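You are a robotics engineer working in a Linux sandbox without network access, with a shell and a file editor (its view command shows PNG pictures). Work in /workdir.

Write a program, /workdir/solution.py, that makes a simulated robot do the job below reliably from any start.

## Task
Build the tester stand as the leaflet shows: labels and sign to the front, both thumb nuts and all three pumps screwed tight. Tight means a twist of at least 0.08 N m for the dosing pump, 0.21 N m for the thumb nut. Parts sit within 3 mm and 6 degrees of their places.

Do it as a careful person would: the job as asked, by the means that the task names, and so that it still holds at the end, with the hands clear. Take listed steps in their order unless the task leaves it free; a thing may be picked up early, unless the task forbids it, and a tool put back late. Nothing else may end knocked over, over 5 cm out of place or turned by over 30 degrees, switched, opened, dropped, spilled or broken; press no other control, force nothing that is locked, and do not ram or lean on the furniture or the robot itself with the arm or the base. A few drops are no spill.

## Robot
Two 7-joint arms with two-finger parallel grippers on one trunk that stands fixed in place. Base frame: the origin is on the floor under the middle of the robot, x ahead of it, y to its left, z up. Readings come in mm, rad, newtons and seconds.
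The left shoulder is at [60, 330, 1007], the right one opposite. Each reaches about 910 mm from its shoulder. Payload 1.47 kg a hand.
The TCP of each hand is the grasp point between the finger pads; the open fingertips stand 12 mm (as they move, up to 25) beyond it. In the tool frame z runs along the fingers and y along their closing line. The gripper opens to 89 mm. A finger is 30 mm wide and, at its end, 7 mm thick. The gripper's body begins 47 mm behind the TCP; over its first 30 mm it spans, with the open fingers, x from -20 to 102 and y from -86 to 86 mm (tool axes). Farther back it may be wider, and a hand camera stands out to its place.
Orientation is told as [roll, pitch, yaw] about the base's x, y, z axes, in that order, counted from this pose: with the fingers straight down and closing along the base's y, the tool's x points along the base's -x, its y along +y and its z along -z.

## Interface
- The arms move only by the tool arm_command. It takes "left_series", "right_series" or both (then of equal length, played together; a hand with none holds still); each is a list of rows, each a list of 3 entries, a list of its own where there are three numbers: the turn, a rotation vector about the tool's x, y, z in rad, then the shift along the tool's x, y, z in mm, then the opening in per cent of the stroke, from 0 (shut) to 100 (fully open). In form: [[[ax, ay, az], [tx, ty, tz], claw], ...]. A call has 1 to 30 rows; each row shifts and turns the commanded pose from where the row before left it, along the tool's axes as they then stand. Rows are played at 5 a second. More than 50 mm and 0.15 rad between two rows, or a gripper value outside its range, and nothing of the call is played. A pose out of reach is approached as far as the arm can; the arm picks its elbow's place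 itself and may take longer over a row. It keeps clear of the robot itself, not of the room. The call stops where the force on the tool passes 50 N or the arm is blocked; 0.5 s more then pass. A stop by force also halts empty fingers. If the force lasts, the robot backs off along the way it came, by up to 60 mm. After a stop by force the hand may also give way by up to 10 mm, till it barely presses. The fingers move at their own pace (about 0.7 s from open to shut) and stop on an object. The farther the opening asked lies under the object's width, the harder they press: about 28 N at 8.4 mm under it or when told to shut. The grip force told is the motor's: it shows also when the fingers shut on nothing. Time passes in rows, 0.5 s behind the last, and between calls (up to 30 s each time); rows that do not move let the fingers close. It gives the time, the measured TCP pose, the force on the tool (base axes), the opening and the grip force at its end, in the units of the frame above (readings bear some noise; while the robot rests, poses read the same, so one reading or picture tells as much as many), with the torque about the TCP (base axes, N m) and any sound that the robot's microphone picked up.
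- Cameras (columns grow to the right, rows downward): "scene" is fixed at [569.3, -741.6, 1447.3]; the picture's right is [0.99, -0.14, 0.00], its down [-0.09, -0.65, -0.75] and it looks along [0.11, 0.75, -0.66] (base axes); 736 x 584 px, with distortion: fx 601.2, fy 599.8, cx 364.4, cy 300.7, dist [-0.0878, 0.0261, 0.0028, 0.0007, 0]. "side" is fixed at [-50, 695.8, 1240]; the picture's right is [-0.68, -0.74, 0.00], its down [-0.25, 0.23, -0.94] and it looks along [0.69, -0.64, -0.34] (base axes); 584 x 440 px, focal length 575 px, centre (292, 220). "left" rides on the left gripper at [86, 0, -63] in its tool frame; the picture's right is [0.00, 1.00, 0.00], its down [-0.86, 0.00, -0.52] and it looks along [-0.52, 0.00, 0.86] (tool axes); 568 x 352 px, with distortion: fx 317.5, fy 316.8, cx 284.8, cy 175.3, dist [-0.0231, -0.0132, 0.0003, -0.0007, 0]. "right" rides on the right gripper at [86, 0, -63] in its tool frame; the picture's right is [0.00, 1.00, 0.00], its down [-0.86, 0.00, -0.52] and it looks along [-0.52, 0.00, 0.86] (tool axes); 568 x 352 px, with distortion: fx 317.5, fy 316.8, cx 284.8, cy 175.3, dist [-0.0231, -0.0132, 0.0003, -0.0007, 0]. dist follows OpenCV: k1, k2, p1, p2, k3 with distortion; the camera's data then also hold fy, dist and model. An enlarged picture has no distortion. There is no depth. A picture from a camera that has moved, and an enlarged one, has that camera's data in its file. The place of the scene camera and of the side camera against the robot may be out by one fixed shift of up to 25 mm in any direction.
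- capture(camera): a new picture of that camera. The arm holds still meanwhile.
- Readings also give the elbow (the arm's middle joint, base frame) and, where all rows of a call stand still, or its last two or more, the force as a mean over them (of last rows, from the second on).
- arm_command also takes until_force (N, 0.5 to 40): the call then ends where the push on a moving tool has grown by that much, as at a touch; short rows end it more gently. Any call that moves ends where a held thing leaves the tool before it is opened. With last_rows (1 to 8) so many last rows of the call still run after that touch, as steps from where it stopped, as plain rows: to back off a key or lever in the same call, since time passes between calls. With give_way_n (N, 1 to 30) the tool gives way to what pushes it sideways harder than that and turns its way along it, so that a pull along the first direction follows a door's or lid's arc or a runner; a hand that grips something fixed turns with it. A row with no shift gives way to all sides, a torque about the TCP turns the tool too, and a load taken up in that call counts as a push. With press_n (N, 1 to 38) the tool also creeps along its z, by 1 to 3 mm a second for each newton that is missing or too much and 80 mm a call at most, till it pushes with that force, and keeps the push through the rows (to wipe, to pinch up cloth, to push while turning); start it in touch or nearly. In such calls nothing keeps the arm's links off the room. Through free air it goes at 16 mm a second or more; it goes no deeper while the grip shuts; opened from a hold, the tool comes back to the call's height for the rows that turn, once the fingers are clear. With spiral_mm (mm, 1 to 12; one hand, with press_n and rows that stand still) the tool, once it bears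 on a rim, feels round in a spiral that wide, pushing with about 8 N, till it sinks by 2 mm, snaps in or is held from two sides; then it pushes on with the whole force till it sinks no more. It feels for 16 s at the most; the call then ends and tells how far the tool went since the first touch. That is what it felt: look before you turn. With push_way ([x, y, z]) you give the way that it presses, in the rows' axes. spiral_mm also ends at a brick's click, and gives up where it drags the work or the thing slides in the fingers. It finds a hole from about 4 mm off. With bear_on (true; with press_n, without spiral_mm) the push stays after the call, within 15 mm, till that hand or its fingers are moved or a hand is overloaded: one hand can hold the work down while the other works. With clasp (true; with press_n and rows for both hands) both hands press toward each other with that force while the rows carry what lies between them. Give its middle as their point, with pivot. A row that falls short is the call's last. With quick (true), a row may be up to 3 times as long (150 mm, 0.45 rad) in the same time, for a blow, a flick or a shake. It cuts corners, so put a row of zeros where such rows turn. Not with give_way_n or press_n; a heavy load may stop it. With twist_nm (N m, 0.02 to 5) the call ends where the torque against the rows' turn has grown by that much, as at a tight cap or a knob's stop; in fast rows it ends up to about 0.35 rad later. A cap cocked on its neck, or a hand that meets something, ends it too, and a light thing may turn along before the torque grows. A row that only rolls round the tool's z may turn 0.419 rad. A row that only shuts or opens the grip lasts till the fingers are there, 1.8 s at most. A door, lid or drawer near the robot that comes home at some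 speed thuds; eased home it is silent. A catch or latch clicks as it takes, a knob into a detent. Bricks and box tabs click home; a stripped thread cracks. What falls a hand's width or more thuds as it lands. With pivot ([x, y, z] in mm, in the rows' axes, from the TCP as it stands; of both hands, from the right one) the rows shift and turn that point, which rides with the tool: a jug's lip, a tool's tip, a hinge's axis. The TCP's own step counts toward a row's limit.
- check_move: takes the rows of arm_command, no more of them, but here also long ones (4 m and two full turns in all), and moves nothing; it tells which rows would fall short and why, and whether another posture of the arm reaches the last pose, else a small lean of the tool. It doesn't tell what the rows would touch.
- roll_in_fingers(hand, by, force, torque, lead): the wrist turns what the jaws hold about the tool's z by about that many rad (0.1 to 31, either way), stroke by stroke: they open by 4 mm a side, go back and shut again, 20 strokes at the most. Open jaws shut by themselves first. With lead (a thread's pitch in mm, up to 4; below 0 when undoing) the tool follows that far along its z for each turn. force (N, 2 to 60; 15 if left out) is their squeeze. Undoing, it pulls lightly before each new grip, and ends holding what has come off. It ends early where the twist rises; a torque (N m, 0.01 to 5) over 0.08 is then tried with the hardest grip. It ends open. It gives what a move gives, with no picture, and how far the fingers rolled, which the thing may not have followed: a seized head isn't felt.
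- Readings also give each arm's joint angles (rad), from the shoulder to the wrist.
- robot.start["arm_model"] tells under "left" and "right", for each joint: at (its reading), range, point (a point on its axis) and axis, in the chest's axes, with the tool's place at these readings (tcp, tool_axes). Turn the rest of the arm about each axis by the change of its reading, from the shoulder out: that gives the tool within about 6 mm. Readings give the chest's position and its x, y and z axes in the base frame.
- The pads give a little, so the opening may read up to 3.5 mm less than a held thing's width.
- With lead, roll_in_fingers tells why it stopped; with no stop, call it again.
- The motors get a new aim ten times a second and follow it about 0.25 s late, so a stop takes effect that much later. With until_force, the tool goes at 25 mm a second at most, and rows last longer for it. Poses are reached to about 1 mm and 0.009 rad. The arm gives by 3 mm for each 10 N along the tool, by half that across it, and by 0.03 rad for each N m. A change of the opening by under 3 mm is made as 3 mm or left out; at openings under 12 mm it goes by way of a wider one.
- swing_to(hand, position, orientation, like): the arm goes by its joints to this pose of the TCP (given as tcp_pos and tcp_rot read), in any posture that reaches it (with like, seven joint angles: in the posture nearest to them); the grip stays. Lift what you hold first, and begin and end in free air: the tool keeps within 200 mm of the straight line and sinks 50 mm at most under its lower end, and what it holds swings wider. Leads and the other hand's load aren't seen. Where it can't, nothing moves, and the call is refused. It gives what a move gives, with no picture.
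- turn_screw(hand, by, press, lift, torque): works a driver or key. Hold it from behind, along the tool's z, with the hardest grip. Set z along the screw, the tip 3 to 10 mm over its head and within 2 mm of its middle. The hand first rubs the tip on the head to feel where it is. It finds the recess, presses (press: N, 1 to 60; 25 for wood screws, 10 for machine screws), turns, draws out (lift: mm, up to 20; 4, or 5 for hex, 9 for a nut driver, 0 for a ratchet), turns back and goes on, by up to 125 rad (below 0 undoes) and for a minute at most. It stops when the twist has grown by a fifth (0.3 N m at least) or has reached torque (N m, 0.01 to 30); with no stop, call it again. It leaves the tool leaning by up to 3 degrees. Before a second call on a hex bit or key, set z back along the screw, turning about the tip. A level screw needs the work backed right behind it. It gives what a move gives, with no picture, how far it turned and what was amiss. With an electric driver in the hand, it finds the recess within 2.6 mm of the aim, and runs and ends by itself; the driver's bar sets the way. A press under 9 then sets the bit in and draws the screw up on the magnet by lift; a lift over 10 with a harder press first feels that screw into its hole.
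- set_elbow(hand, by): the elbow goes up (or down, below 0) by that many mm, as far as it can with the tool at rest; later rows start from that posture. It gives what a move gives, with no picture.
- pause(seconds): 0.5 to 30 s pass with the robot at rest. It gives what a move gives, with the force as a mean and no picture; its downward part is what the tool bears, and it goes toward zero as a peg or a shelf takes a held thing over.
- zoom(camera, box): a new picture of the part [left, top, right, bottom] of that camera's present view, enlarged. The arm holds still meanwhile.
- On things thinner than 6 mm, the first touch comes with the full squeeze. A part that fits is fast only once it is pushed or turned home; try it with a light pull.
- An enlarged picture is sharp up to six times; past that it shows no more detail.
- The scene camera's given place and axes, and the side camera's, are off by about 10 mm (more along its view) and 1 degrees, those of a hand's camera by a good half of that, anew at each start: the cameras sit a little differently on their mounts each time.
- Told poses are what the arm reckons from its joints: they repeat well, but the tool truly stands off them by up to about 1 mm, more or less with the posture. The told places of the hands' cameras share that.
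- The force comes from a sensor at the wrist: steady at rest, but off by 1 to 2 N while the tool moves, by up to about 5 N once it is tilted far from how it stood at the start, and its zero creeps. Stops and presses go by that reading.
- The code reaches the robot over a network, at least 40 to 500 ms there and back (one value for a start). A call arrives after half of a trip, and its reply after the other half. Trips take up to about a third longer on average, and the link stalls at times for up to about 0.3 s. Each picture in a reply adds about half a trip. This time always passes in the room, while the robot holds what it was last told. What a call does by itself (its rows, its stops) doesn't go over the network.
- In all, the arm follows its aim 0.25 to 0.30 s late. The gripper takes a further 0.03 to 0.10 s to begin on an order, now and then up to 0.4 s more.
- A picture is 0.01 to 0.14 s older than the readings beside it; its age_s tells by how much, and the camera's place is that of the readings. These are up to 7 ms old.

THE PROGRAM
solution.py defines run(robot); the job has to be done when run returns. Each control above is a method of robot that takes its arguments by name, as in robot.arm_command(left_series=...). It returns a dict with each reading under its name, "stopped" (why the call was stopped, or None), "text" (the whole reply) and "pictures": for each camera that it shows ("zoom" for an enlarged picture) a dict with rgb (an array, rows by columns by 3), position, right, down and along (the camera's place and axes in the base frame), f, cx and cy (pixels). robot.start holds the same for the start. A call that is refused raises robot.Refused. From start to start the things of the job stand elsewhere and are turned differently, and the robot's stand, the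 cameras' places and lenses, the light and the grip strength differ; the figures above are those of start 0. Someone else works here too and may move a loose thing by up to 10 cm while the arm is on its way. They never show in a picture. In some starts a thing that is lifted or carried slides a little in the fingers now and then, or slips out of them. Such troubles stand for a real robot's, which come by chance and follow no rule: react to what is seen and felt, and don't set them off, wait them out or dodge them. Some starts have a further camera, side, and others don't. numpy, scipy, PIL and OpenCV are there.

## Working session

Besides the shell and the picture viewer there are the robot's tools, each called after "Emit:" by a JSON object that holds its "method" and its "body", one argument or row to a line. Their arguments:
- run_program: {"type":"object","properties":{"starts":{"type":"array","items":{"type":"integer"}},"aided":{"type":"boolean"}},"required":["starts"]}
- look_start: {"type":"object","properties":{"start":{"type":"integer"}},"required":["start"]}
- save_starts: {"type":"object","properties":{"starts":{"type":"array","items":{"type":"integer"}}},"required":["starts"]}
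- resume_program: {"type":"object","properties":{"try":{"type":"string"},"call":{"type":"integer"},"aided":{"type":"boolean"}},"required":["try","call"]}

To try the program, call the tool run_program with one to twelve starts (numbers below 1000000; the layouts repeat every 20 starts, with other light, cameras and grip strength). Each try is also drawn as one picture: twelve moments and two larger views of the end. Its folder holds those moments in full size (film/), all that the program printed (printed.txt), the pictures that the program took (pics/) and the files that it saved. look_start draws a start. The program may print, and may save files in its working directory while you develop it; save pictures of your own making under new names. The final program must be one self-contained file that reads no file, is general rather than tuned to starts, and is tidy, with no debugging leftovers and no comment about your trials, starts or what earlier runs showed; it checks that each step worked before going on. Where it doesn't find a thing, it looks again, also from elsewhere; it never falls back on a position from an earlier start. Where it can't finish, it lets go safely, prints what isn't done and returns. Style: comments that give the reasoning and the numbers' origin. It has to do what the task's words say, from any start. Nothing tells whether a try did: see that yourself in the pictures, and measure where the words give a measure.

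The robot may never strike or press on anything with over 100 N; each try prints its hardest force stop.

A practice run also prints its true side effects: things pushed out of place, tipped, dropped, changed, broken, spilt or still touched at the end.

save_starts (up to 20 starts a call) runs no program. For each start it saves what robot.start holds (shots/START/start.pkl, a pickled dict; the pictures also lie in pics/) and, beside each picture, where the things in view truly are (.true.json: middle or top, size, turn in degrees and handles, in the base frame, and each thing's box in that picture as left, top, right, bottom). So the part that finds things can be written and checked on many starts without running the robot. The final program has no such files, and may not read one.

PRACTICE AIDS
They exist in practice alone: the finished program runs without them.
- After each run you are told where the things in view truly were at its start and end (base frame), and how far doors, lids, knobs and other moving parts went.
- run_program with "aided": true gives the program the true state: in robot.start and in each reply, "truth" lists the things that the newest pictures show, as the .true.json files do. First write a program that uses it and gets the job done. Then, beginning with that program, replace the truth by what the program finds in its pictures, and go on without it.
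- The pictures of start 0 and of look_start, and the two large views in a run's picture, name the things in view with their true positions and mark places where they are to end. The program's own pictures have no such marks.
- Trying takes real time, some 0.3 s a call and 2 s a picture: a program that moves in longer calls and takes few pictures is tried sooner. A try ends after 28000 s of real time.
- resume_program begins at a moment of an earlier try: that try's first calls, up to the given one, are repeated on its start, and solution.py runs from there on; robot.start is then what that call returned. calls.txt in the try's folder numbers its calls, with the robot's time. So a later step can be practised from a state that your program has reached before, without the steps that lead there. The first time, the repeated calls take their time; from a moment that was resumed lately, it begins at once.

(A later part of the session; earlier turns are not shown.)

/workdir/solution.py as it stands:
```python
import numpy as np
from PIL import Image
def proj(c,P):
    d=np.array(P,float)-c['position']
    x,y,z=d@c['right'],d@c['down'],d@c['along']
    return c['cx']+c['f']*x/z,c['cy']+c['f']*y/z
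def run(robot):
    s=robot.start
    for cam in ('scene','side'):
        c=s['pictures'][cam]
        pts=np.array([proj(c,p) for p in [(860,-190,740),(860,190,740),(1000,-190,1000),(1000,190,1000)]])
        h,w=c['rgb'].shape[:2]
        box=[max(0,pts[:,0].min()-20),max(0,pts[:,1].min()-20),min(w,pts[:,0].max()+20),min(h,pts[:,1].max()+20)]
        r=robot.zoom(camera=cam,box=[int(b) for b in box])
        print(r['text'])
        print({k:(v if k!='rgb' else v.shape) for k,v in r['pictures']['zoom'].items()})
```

Emit:
{"method": "run_program", "body": {
  "starts": [1]
}}

```text
start 1: the program ran to its end; ended at 1 s after 2 calls; force stops 0; side effects: none; picture: runs/003_start1/film.png
truly, at the start (base frame, mm): tester bottle middle [608.0, 303.0, 792.0], turned -88.0 degrees; tester bottle middle [572.0, 406.0, 792.0], turned -137.0 degrees; tester bottle middle [577.0, 151.0, 792.0], turned -111.0 degrees; locking plate middle [685.0, 330.0, 758.0], turned -90.0 degrees; drip tray middle [664.0, -268.0, 749.0], turned -91.0 degrees; tester sign middle [770.0, 290.0, 841.0], turned -90.0 degrees; dosing pump middle [748.0, -230.0, 812.0], turned -90.0 degrees; dosing pump middle [748.0, -300.0, 812.0], turned -90.0 degrees; dosing pump middle [748.0, -370.0, 812.0], turned -90.0 degrees; thumb nut middle [583.0, -94.0, 748.0], turned -74.0 degrees; thumb nut middle [550.0, -201.0, 748.0], turned -91.0 degrees
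truly, at the end (base frame, mm): tester bottle middle [608.0, 303.0, 792.0], turned -88.0 degrees; tester bottle middle [572.0, 406.0, 792.0], turned -137.0 degrees; tester bottle middle [577.0, 151.0, 792.0], turned -111.0 degrees; locking plate middle [685.0, 330.0, 758.0], turned -90.0 degrees; drip tray middle [664.0, -268.0, 749.0], turned -91.0 degrees; tester sign middle [770.0, 290.0, 841.0], turned -90.0 degrees; dosing pump middle [748.0, -230.0, 812.0], turned -90.0 degrees; dosing pump middle [748.0, -300.0, 812.0], turned -90.0 degrees; dosing pump middle [748.0, -370.0, 812.0], turned -90.0 degrees; thumb nut middle [583.0, -94.0, 748.0], turned -74.0 degrees; thumb nut middle [550.0, -201.0, 748.0], turned -91.0 degrees
2.22 times; it has an f, cx and cy of its own
{'position': array([ 167.2,  625.3, 1418.5]), 'right': array([-0.7144, -0.6997,  0.    ]), 'down': array([-0.4058,  0.4143, -0.8146]), 'along': array([ 0.57 , -0.582, -0.58 ]), 'f': 1301.5, 'cx': 529.3, 'cy': 422.4, 'age_s': 0.079, 'rgb': (582, 736, 3)}
1.80 times; it has an f, cx and cy of its own
{'position': array([ 321.2, -769.2, 1108.7]), 'right': array([ 0.9129, -0.4082,  0.    ]), 'down': array([-0.1147, -0.2566, -0.9597]), 'along': array([ 0.3918,  0.8761, -0.2811]), 'f': 1000.5, 'cx': 57.4, 'cy': 230.8, 'age_s': 0.066, 'rgb': (440, 584, 3)}
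```

View /workdir/pics/m12.png

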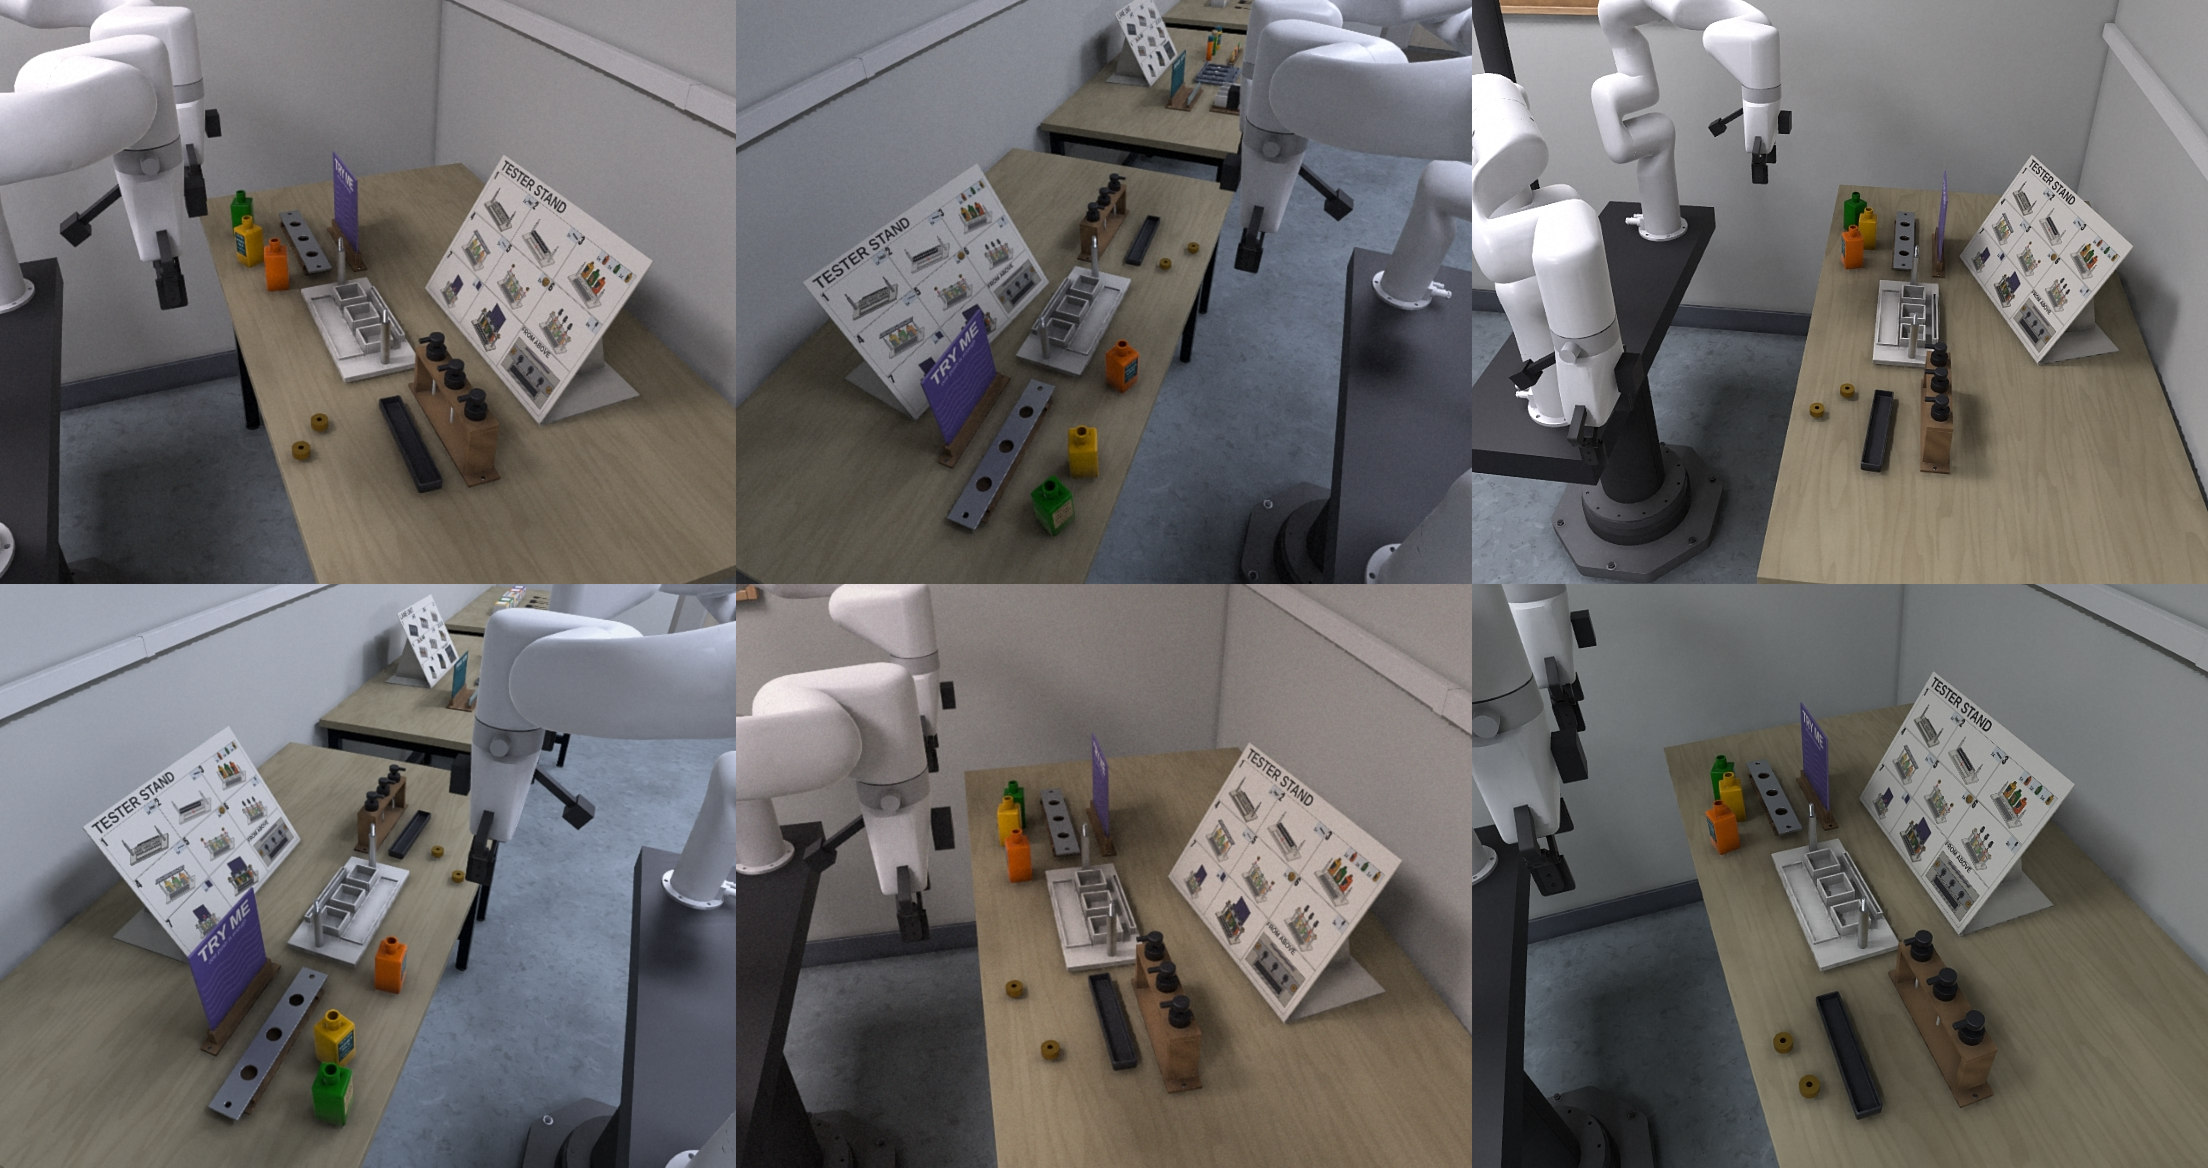

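```bash
cd /workdir; mkdir -p dev; cat > dev/lib0.py <<'EOF'
import numpy as np, cv2, pickle, math
from scipy.spatial.transform import Rotation as Rot
from PIL import Image
R0=np.diag([-1.,1.,-1.])
def rpy2R(r): return Rot.from_euler('xyz',r).as_matrix()@R0
def R2rpy(R): return Rot.from_matrix(R@R0).as_euler('xyz')
def ori(yaw=0,pitch=0,roll=0):
    return rpy2R(np.radians([roll,pitch,yaw]))
class Arm:
    def __init__(s,robot,name):
        s.r=robot; s.n=name; s.last=robot.start; s.sync(robot.start); s.claw=min(100,robot.start[name+'_width']/0.888)
    def sync(s,rep):
        s.last=rep
        s.p=np.array(rep[s.n+'_tcp_pos'],float); s.R=rpy2R(rep[s.n+'_tcp_rot'])
    def rows(s,p,R,claw=None,step=40,ang=0.14,p0=None,R0_=None):
        p0=s.p if p0 is None else p0; Ra=s.R if R0_ is None else R0_
        claw=s.claw if claw is None else claw
        rv=Rot.from_matrix(Ra.T@R).as_rotvec()
        n=max(1,int(math.ceil(max(np.linalg.norm(p-p0)/step,np.linalg.norm(rv)/ang))))
        out=[];Rc=Ra
        for i in range(n):
            out.append([list(rv/n),list(Rc.T@(p-p0)/n),claw])
            Rc=Rc@Rot.from_rotvec(rv/n).as_matrix()
        return out
    def go(s,p=None,R=None,claw=None,step=40,ang=0.14,**kw):
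        p=s.p if p is None else np.array(p,float); R=s.R if R is None else R
        rows=s.rows(p,R,claw,step,ang)
        if claw is not None: s.claw=claw
        for i in range(0,len(rows),30):
            rep=s.r.arm_command(**{s.n+'_series':rows[i:i+30]},**kw)
            if rep['stopped']: print('STOP',rep['stopped']); break
        s.sync(rep)
        print(s.n,'go',np.round(p,1),'->',s.p,np.round(np.degrees(rep[s.n+'_tcp_rot']),1),'F',rep[s.n+'_wrist_force'],'w',rep[s.n+'_width'],'q',rep[s.n+'_joint angles'],list(rep.get('pictures',{})))
        return rep
def proj(c,P):
    d=np.array(P,float)-c['position']
    x,y,z=d@c['right'],d@c['down'],d@c['along']
    return np.stack([c['cx']+c['f']*x/z,c['cy']+c['f']*y/z],-1)
def zoom_at(robot,cam,c,P,half):
    u,v=proj(c,P); h,w=c['rgb'].shape[:2]
    hw=half; hh=half*h/w
    u=np.clip(u,hw,w-hw); v=np.clip(v,hh,h-hh)
    return robot.zoom(camera=cam,box=[int(u-hw),int(v-hh),int(u+hw),int(v+hh)])['pictures']['zoom']
EOF
cat > dev/e1.py <<'EOF'
def run(robot):
    L=Arm(robot,'left'); Rr=Arm(robot,'right')
    r=L.go([500,100,1150],ori(0,0))
    print(r['text'])
    r=L.go([720,0,1050],ori(0,-25))
    c=robot.capture(camera='left')['pictures']['left']
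    for (u,v) in [(180,110),(284,110),(390,110),(180,176),(284,176),(390,176),(180,240),(284,240),(390,240)]:
        robot.zoom(camera='left',box=[u-71,v-44,u+71,v+44])
EOF
cat dev/lib0.py dev/e1.py > solution.py; cat runs/003_start1/calls.txt; ls runs/003_start1 runs/003_start1/*/
```

```text
1 0.1 s zoom
2 0.4 s zoom
runs/003_start1:
calls.txt
film
film.png
pics
printed.txt
solution.py

runs/003_start1/film/:
00_0s.png
01_0s.png
02_0s.png
03_0s.png
04_0s.png
05_0s.png
06_1s.png
07_1s.png
08_1s.png
09_1s.png
10_1s.png
11_1s.png

runs/003_start1/pics/:
000_left.json
000_left.png
000_right.json
000_right.png
000_scene.json
000_scene.png
000_side.json
000_side.png
001_zoom.json
001_zoom.png
002_zoom.json
002_zoom.png
```

Emit:
{"method": "run_program", "body": {
  "starts": [1]
}}

```text
start 1: the program ran to its end; ended at 6 s after 12 calls; force stops 0; side effects: none; picture: runs/004_start1/film.png
truly, at the start (base frame, mm): tester bottle middle [608.0, 303.0, 792.0], turned -88.0 degrees; tester bottle middle [572.0, 406.0, 792.0], turned -137.0 degrees; tester bottle middle [577.0, 151.0, 792.0], turned -111.0 degrees; locking plate middle [685.0, 330.0, 758.0], turned -90.0 degrees; drip tray middle [664.0, -268.0, 749.0], turned -91.0 degrees; tester sign middle [770.0, 290.0, 841.0], turned -90.0 degrees; dosing pump middle [748.0, -230.0, 812.0], turned -90.0 degrees; dosing pump middle [748.0, -300.0, 812.0], turned -90.0 degrees; dosing pump middle [748.0, -370.0, 812.0], turned -90.0 degrees; thumb nut middle [583.0, -94.0, 748.0], turned -74.0 degrees; thumb nut middle [550.0, -201.0, 748.0], turned -91.0 degrees
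truly, at the end (base frame, mm): tester bottle middle [608.0, 303.0, 792.0], turned -88.0 degrees; tester bottle middle [572.0, 406.0, 792.0], turned -137.0 degrees; tester bottle middle [577.0, 151.0, 792.0], turned -111.0 degrees; locking plate middle [685.0, 330.0, 758.0], turned -90.0 degrees; drip tray middle [664.0, -268.0, 749.0], turned -91.0 degrees; tester sign middle [770.0, 290.0, 841.0], turned -90.0 degrees; dosing pump middle [748.0, -230.0, 812.0], turned -90.0 degrees; dosing pump middle [748.0, -300.0, 812.0], turned -90.0 degrees; dosing pump middle [748.0, -370.0, 812.0], turned -90.0 degrees; thumb nut middle [583.0, -94.0, 748.0], turned -74.0 degrees; thumb nut middle [550.0, -201.0, 748.0], turned -91.0 degrees; tester stand base middle [700.0, 0.0, 801.0], turned -90.0 degrees; leaflet middle [998.0, 82.0, 873.0], turned -99.0 degrees
left go [ 500.  100. 1150.] -> [ 500.5  100.1 1149.6] [ 0.   0.1 -0.1] F [0.1, -0.1, 0.2] w 88.8 q [0.705, 0.12, -0.25, 1.374, 0.03, 1.653, -2.683] []
clock: 1.5
left_tcp_pos: [500.5, 100.1, 1149.6]
left_tcp_rot: [0.0, 0.002, -0.002]
left_wrist_force: [0.1, -0.1, 0.2]
left_moment: [0.02, 0.02, -0.02]
left_width: 88.8
left_gripper_force: 0.0
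left_joint angles: [0.705, 0.12, -0.25, 1.374, 0.03, 1.653, -2.683]
left_elbow: [134.0, 284.0, 1292.2]
right_tcp_pos: [407.1, -219.7, 1033.5]
right_tcp_rot: [0.0, -0.001, -0.002]
right_wrist_force: [-0.2, 0.0, 0.0]
right_moment: [-0.01, -0.03, 0.0]
right_width: 88.8
right_gripper_force: 0.1
right_joint angles: [1.368, -0.634, -0.817, 2.21, -0.454, 1.415, -2.407]
right_elbow: [68.0, -479.2, 1264.0]
left joints allow a turn about the tool's z of: [0.349, -5.76]
chest position: [0.1, -0.0, 1007.2]
chest axes: [[1.0, 0.0, 0.0], [0.0, 1.0, 0.0], [0.0, 0.0, 1.0]]
left go [ 720.    0. 1050.] -> [7.1960e+02 5.0000e-01 1.0524e+03] [  0.  -25.    0.1] F [-0.8, 0.3, 1.5] w 88.8 q [0.674, 0.707, -0.279, 0.958, -0.024, 1.11, -2.639] []
```

```bash
cd /workdir; ls runs/004_start1/pics; cat > dev/mont.py <<'EOF'
import sys
from PIL import Image, ImageDraw
out=sys.argv[1]; cols=int(sys.argv[2]); rot=0; sc=1.0
fs=[]
for a in sys.argv[3:]:
    if a.startswith('rot='): rot=int(a[4:])
    elif a.startswith('sc='): sc=float(a[3:])
    else: fs.append(a)
ims=[Image.open(f).convert('RGB').rotate(rot,expand=True) for f in fs]
ims=[i.resize((int(i.width*sc),int(i.height*sc)),Image.LANCZOS) for i in ims]
w=max(i.width for i in ims); h=max(i.height for i in ims)
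W=Image.new('RGB',(w*cols,h*((len(ims)+cols-1)//cols)))
for k,im in enumerate(ims):
    ImageDraw.Draw(im).text((3,3),'/'.join(fs[k].split('/')[-3:]).replace('/pics','').replace('.png',''),fill=(255,255,0))
    W.paste(im,((k%cols)*w,(k//cols)*h))
W.save(out)
EOF
python3 dev/mont.py pics/a.png 3 rot=180 $(ls -r runs/004_start1/pics/*zoom.png) runs/004_start1/pics/003_left.png
```

```text
000_left.json
000_left.png
000_right.json
000_right.png
000_scene.json
000_scene.png
000_side.json
000_side.png
003_left.json
003_left.png
004_zoom.json
004_zoom.png
005_zoom.json
005_zoom.png
006_zoom.json
006_zoom.png
007_zoom.json
007_zoom.png
008_zoom.json
008_zoom.png
009_zoom.json
009_zoom.png
011_zoom.json
011_zoom.png
012_zoom.json
012_zoom.png
013_zoom.json
013_zoom.png
```

View /workdir/pics/a.png

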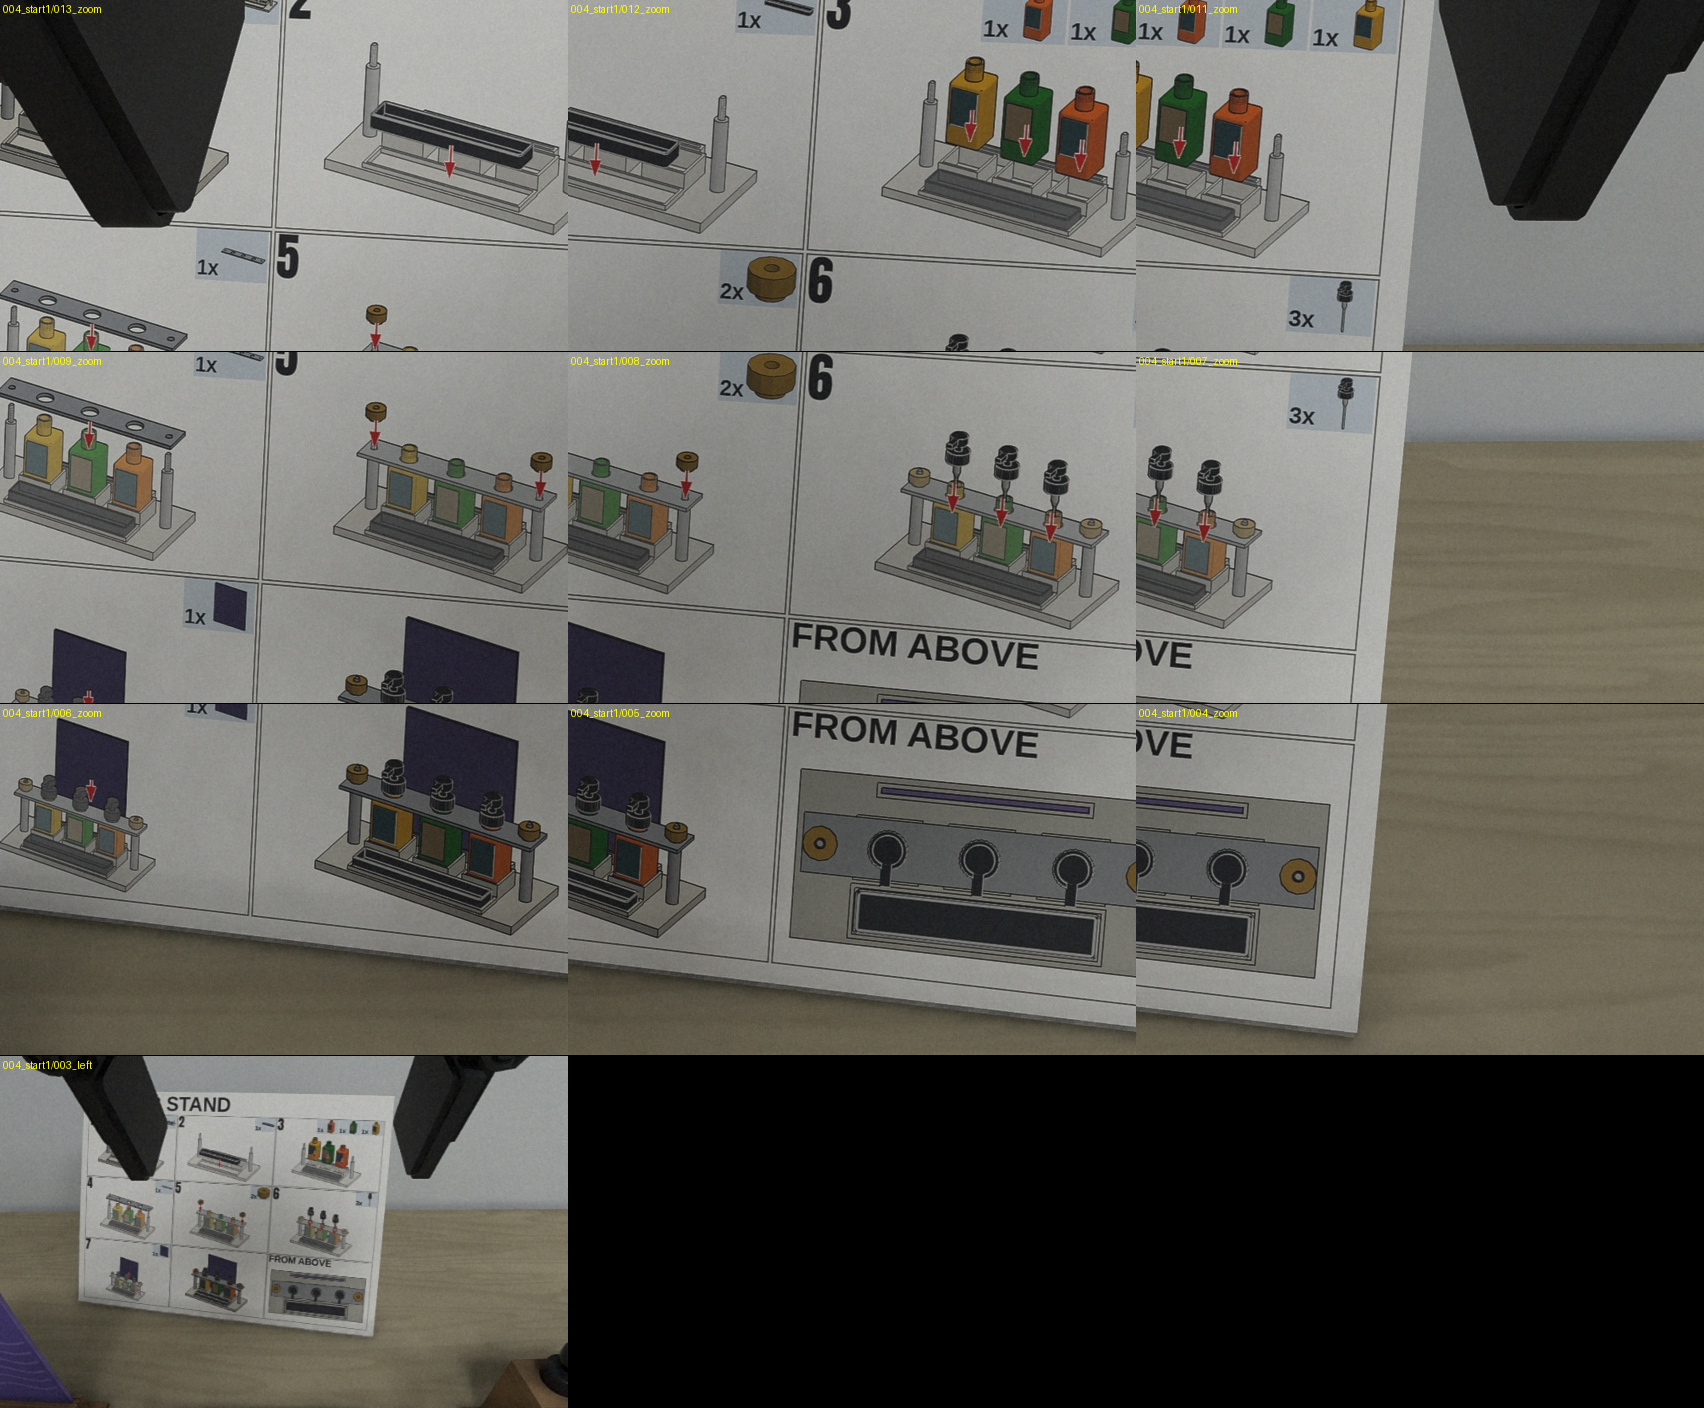

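```bash
cd /workdir; cat > dev/e2.py <<'EOF'
def shots(robot,cam,pts,half):
    c=robot.capture(camera=cam)['pictures'][cam]
    for P in pts: zoom_at(robot,cam,c,P,half)
def run(robot):
    L=Arm(robot,'left'); Rr=Arm(robot,'right')
    L.go([600,0,930],ori(0,0))
    shots(robot,'left',[(700,100,790),(700,0,790),(700,-100,790)],95)
    L.go([640,0,880],ori(0,0))
    shots(robot,'left',[(690,90,760),(690,0,760),(690,-90,760)],120)
    L.go([560,0,880],ori(0,-10))
    L.go([560,0,800],ori(0,-45))
    shots(robot,'left',[(700,100,800),(700,0,790),(700,-100,800)],110)
    L.go([560,0,950],ori(0,0))
    L.go([560,310,950],ori(0,0))
    shots(robot,'left',[(577,151,800),(608,303,800),(572,406,800),(685,260,760),(685,400,760)],90)
    Rr.go([560,-300,950],ori(0,0))
    Rr.go([620,-300,840],ori(0,-40))
    shots(robot,'right',[(748,-300,850),(748,-300,800)],70)
    Rr.go([560,-260,900],ori(0,0))
    shots(robot,'right',[(664,-268,750),(550,-201,750),(748,-300,850)],80)
    print(robot.check_move(right_series=Rr.rows(np.array([710,0,860.]),ori(0,0)))['text'])
    print(robot.check_move(right_series=Rr.rows(np.array([700,0,860.]),ori(0,0)))['text'])
EOF
cat dev/lib0.py dev/e2.py > solution.py
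```

```text
(no output)
```

Emit:
{"method": "run_program", "body": {
  "starts": [1]
}}

```text
start 1: the program ran to its end; ended at 26 s after 36 calls; force stops 0; side effects: none; picture: runs/005_start1/film.png
truly, at the start (base frame, mm): tester bottle middle [608.0, 303.0, 792.0], turned -88.0 degrees; tester bottle middle [572.0, 406.0, 792.0], turned -137.0 degrees; tester bottle middle [577.0, 151.0, 792.0], turned -111.0 degrees; locking plate middle [685.0, 330.0, 758.0], turned -90.0 degrees; drip tray middle [664.0, -268.0, 749.0], turned -91.0 degrees; tester sign middle [770.0, 290.0, 841.0], turned -90.0 degrees; dosing pump middle [748.0, -230.0, 812.0], turned -90.0 degrees; dosing pump middle [748.0, -300.0, 812.0], turned -90.0 degrees; dosing pump middle [748.0, -370.0, 812.0], turned -90.0 degrees; thumb nut middle [583.0, -94.0, 748.0], turned -74.0 degrees; thumb nut middle [550.0, -201.0, 748.0], turned -91.0 degrees
truly, at the end (base frame, mm): tester bottle middle [608.0, 303.0, 792.0], turned -88.0 degrees; tester bottle middle [572.0, 406.0, 792.0], turned -137.0 degrees; tester bottle middle [577.0, 151.0, 792.0], turned -111.0 degrees; locking plate middle [685.0, 330.0, 758.0], turned -90.0 degrees; drip tray middle [664.0, -268.0, 749.0], turned -91.0 degrees; tester sign middle [770.0, 290.0, 841.0], turned -90.0 degrees; dosing pump middle [748.0, -230.0, 812.0], turned -90.0 degrees; dosing pump middle [748.0, -300.0, 812.0], turned -90.0 degrees; dosing pump middle [748.0, -370.0, 812.0], turned -90.0 degrees; thumb nut middle [583.0, -94.0, 748.0], turned -74.0 degrees; thumb nut middle [550.0, -201.0, 748.0], turned -91.0 degrees; tester stand base middle [700.0, 0.0, 801.0], turned -90.0 degrees
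left go [600.   0. 930.] -> [ 5.998e+02 -1.000e-01  9.296e+02] [ 0.   0.1 -0.1] F [0.3, 0.2, 0.5] w 88.8 q [0.658, 0.606, -0.157, 1.314, 0.094, 1.232, -2.646] []
left go [640.   0. 880.] -> [ 6.400e+02 -3.000e-01  8.815e+02] [0. 0. 0.] F [0.2, -0.2, 0.1] w 88.8 q [0.628, 0.791, -0.182, 1.15, 0.136, 1.213, -2.691] []
left go [560.   0. 880.] -> [560.4   1.4 878.3] [  0.  -10.1   0.1] F [-0.3, -0.3, 0.2] w 88.8 q [0.808, 0.426, -0.225, 1.794, -0.012, 0.785, -2.522] []
left go [560.   0. 800.] -> [ 5.601e+02 -6.000e-01  8.001e+02] [  0.2 -44.9  -0.2] F [-1.4, 0.1, 1.9] w 88.8 q [1.56, 0.815, -1.005, 2.173, -0.56, -0.115, -1.642] []
left go [560.   0. 950.] -> [5.594e+02 1.000e-01 9.487e+02] [-0.2  0.1 -0.2] F [-0.4, 0.0, 0.1] w 88.8 q [0.698, 0.456, -0.147, 1.492, 0.073, 1.199, -2.608] []
left go [560. 310. 950.] -> [558.3 308.3 951.6] [ 0.4 -0.2  0.3] F [-0.2, 0.0, 0.1] w 88.8 q [-0.316, 0.117, 0.377, 1.957, -0.056, 1.073, -3.051] []
right go [ 560. -300.  950.] -> [ 560.8 -300.2  950.4] [ 0.   0.  -0.1] F [-0.1, 0.0, 0.2] w 88.8 q [1.997, -0.435, -1.775, 1.923, -0.464, 1.168, -2.744] []
right go [ 620. -300.  840.] -> [ 620.  -298.9  839.8] [  0.1 -39.9   0.1] F [-0.4, 0.5, -0.5] w 88.8 q [2.45, -0.414, -2.498, 2.159, -1.976, 0.14, -1.388] []
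right go [ 560. -260.  900.] -> [ 559.1 -260.9  900.2] [ 0.2 -0.2  0.1] F [0.0, -0.4, -0.1] w 88.8 q [2.213, -0.415, -1.97, 2.002, -0.45, 1.014, -2.684] []
right hand would fall short: row 7, 8 (row 7: joint 1 at its end (1 is at the shoulder); short by 14.0 mm and 0.0 rad; no clear posture reaches the last pose from here; it does with the tool turned by [0.192, -0.192, 0.0] rad about the base axes)
right hand would fall short: row 7, 8 (row 7: joint 1 at its end (1 is at the shoulder); short by 6.0 mm and 0.0 rad; no clear posture reaches the last pose from here; it does with the tool turned by [0.192, -0.192, 0.0] rad about the base axes)
```

Emit:
{"method": "save_starts", "body": {
  "starts": [23,43,106,1007,55509,777712]
}}

```text
shots/23: start.pkl, pics/000_scene.true.json, pics/000_right.true.json, pics/000_left.true.json, pics/000_side.true.json
shots/43: start.pkl, pics/000_scene.true.json, pics/000_right.true.json, pics/000_left.true.json, pics/000_side.true.json
shots/106: start.pkl, pics/000_scene.true.json, pics/000_right.true.json, pics/000_left.true.json, pics/000_side.true.json
shots/1007: start.pkl, pics/000_scene.true.json, pics/000_right.true.json, pics/000_left.true.json, pics/000_side.true.json
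shots/55509: start.pkl, pics/000_scene.true.json, pics/000_right.true.json, pics/000_left.true.json, pics/000_side.true.json
shots/777712: start.pkl, pics/000_scene.true.json, pics/000_right.true.json, pics/000_left.true.json, pics/000_side.true.json
```

```bash
cd /workdir; python3 -c "
import pickle,json,glob
for i in [3,23,43,106,1007,55509,777712]:
    s=pickle.load(open(f'shots/{i}/start.pkl','rb'))
    th={}
    for f in glob.glob(f'shots/{i}/pics/*.true.json'):
        for t in json.load(open(f))['things']:
            th[(t['name'],tuple(t['centre']))]=t
    print(i, 'L',s['left_tcp_pos'],'R',s['right_tcp_pos'],s['chest position'], list(s['pictures']), s['pictures']['scene']['position'],s['pictures']['left']['f'],s['pictures']['left']['dist'],s['pictures']['left']['rgb'].shape)
    print('   ',[(k[0][-6:],k[1][:2],t['yaw']) for k,t in sorted(th.items())])
"; ls runs/005_start1/pics/*.png | xargs -n1 basename | tr '\n' ' '; F=$(ls runs/005_start1/pics/*.png | grep -v 000_); python3 dev/mont.py pics/a.png 3 rot=180 $(echo "$F" | head -12);  python3 dev/mont.py pics/b.png 3 rot=180 $(echo "$F" | tail -n +13)
```

```text
3 L [454.4, 87.8, 1028.7] R [393.2, -243.4, 1098.6] [-0.0, 0.2, 1006.9] ['scene', 'right', 'left', 'side'] [ 480.6 -465.2 1658.7] 317.5 [-0.0231 -0.0132  0.0003 -0.0007  0.    ] (352, 568, 3)
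    [('g pump', (748.0, -370.0), -90.0), ('g pump', (748.0, -300.0), -90.0), ('g pump', (748.0, -230.0), -90.0), ('p tray', (611.0, -264.0), -87.0), (' plate', (685.0, 330.0), -90.0), ('bottle', (540.0, 410.0), -113.0), ('bottle', (560.0, 209.0), -81.0), ('bottle', (586.0, 312.0), -93.0), ('r sign', (770.0, 290.0), -90.0), ('d base', (700.0, 0.0), -90.0), ('mb nut', (543.0, -270.0), -105.0), ('mb nut', (548.0, -218.0), -116.0)]
23 L [387.3, 560.8, 1115.9] R [407.6, -219.4, 1028.7] [-0.1, -0.2, 1007.1] ['scene', 'right', 'left', 'side'] [ 171.8  453.7 1715.4] 317.5 [-0.0231 -0.0132  0.0003 -0.0007  0.    ] (352, 568, 3)
    [('g pump', (748.0, -370.0), -90.0), ('g pump', (748.0, -300.0), -90.0), ('g pump', (748.0, -230.0), -90.0), ('p tray', (611.0, -264.0), -87.0), (' plate', (685.0, 330.0), -90.0), ('bottle', (540.0, 410.0), -113.0), ('bottle', (560.0, 209.0), -81.0), ('bottle', (586.0, 312.0), -93.0), ('r sign', (770.0, 290.0), -90.0), ('mb nut', (543.0, -270.0), -105.0), ('mb nut', (548.0, -218.0), -116.0)]
43 L [441.2, 136.7, 1015.5] R [437.7, -252.5, 1064.0] [-0.1, -0.0, 1006.9] ['scene', 'right', 'left', 'side'] [ 448.5 -447.6 1664.6] 317.5 [-0.0231 -0.0132  0.0003 -0.0007  0.    ] (352, 568, 3)
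    [('g pump', (748.0, -370.0), -90.0), ('g pump', (748.0, -300.0), -90.0), ('g pump', (748.0, -230.0), -90.0), ('p tray', (611.0, -264.0), -87.0), (' plate', (685.0, 330.0), -90.0), ('bottle', (540.0, 410.0), -113.0), ('bottle', (560.0, 209.0), -81.0), ('bottle', (586.0, 312.0), -93.0), ('r sign', (770.0, 290.0), -90.0), ('d base', (700.0, 0.0), -90.0), ('mb nut', (543.0, -270.0), -105.0), ('mb nut', (548.0, -218.0), -116.0)]
106 L [384.3, 75.3, 1096.7] R [430.6, -253.9, 1034.7] [-0.0, 0.2, 1006.9] ['scene', 'right', 'left', 'side'] [ 448.9 -716.  1437.2] 317.5 [-0.0231 -0.0132  0.0003 -0.0007  0.    ] (352, 568, 3)
    [('g pump', (748.0, -370.0), -90.0), ('g pump', (748.0, -300.0), -90.0), ('g pump', (748.0, -230.0), -90.0), ('p tray', (639.0, -278.0), -70.0), (' plate', (685.0, 330.0), -90.0), ('bottle', (546.0, 298.0), -83.0), ('bottle', (557.0, 398.0), -137.0), ('bottle', (614.0, 252.0), -84.0), ('r sign', (770.0, 290.0), -90.0), ('mb nut', (533.0, -315.0), -65.0), ('mb nut', (555.0, -186.0), -60.0)]
1007 L [478.6, 108.0, 1051.6] R [307.0, -644.9, 1033.9] [-0.1, 0.0, 1006.9] ['scene', 'right', 'left', 'side'] [ 286.9 -674.5 1747.9] 317.5 [-0.0231 -0.0132  0.0003 -0.0007  0.    ] (352, 568, 3)
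    [('g pump', (748.0, -370.0), -90.0), ('g pump', (748.0, -300.0), -90.0), ('g pump', (748.0, -230.0), -90.0), ('p tray', (677.0, -334.0), -94.0), (' plate', (685.0, 330.0), -90.0), ('bottle', (575.0, 397.0), -75.0), ('bottle', (591.0, 191.0), -93.0), ('bottle', (594.0, 295.0), -61.0), ('r sign', (770.0, 290.0), -90.0), ('d base', (700.0, 0.0), -90.0), ('mb nut', (558.0, -221.0), -102.0), ('mb nut', (585.0, -284.0), -68.0)]
55509 L [382.4, 83.8, 1104.6] R [391.9, -246.3, 1092.4] [0.1, 0.0, 1007.0] ['scene', 'right', 'left', 'side'] [ 399.2 -496.2 1625.2] 317.5 [-0.0231 -0.0132  0.0003 -0.0007  0.    ] (352, 568, 3)
    [('g pump', (748.0, -370.0), -90.0), ('g pump', (748.0, -300.0), -90.0), ('g pump', (748.0, -230.0), -90.0), ('p tray', (668.0, -313.0), -89.0), (' plate', (685.0, 330.0), -90.0), ('bottle', (562.0, 318.0), -97.0), ('bottle', (563.0, 417.0), -112.0), ('bottle', (568.0, 149.0), -98.0), ('r sign', (770.0, 290.0), -90.0), ('mb nut', (554.0, -309.0), -112.0), ('mb nut', (563.0, -177.0), -124.0)]
777712 L [384.7, 73.3, 1068.1] R [394.1, -242.0, 1056.5] [-0.1, 0.1, 1006.9] ['scene', 'right', 'left', 'side'] [ 101.   603.6 1421. ] 317.5 [-0.0231 -0.0132  0.0003 -0.0007  0.    ] (352, 568, 3)
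    [('g pump', (748.0, -370.0), -90.0), ('g pump', (748.0, -300.0), -90.0), ('g pump', (748.0, -230.0), -90.0), ('p tray', (681.0, -312.0), -92.0), (' plate', (685.0, 330.0), -90.0), ('bottle', (564.0, 304.0), -64.0), ('bottle', (574.0, 433.0), -112.0), ('bottle', (596.0, 191.0), -102.0), ('r sign', (770.0, 290.0), -90.0), ('mb nut', (524.0, -281.0), -88.0), ('mb nut', (565.0, -232.0), -117.0)]
000_left.png 000_right.png 000_scene.png 000_side.png 002_left.png 003_zoom.png 004_zoom.png 005_zoom.png 008_left.png 009_zoom.png 010_zoom.png 011_zoom.png 014_left.png 016_zoom.png 017_zoom.png 018_zoom.png 022_left.png 023_zoom.png 024_zoom.png 025_zoom.png 026_zoom.png 027_zoom.png 031_right.png 032_zoom.png 033_zoom.png 035_right.png 036_zoom.png 037_zoom.png 038_zoom.png 
```

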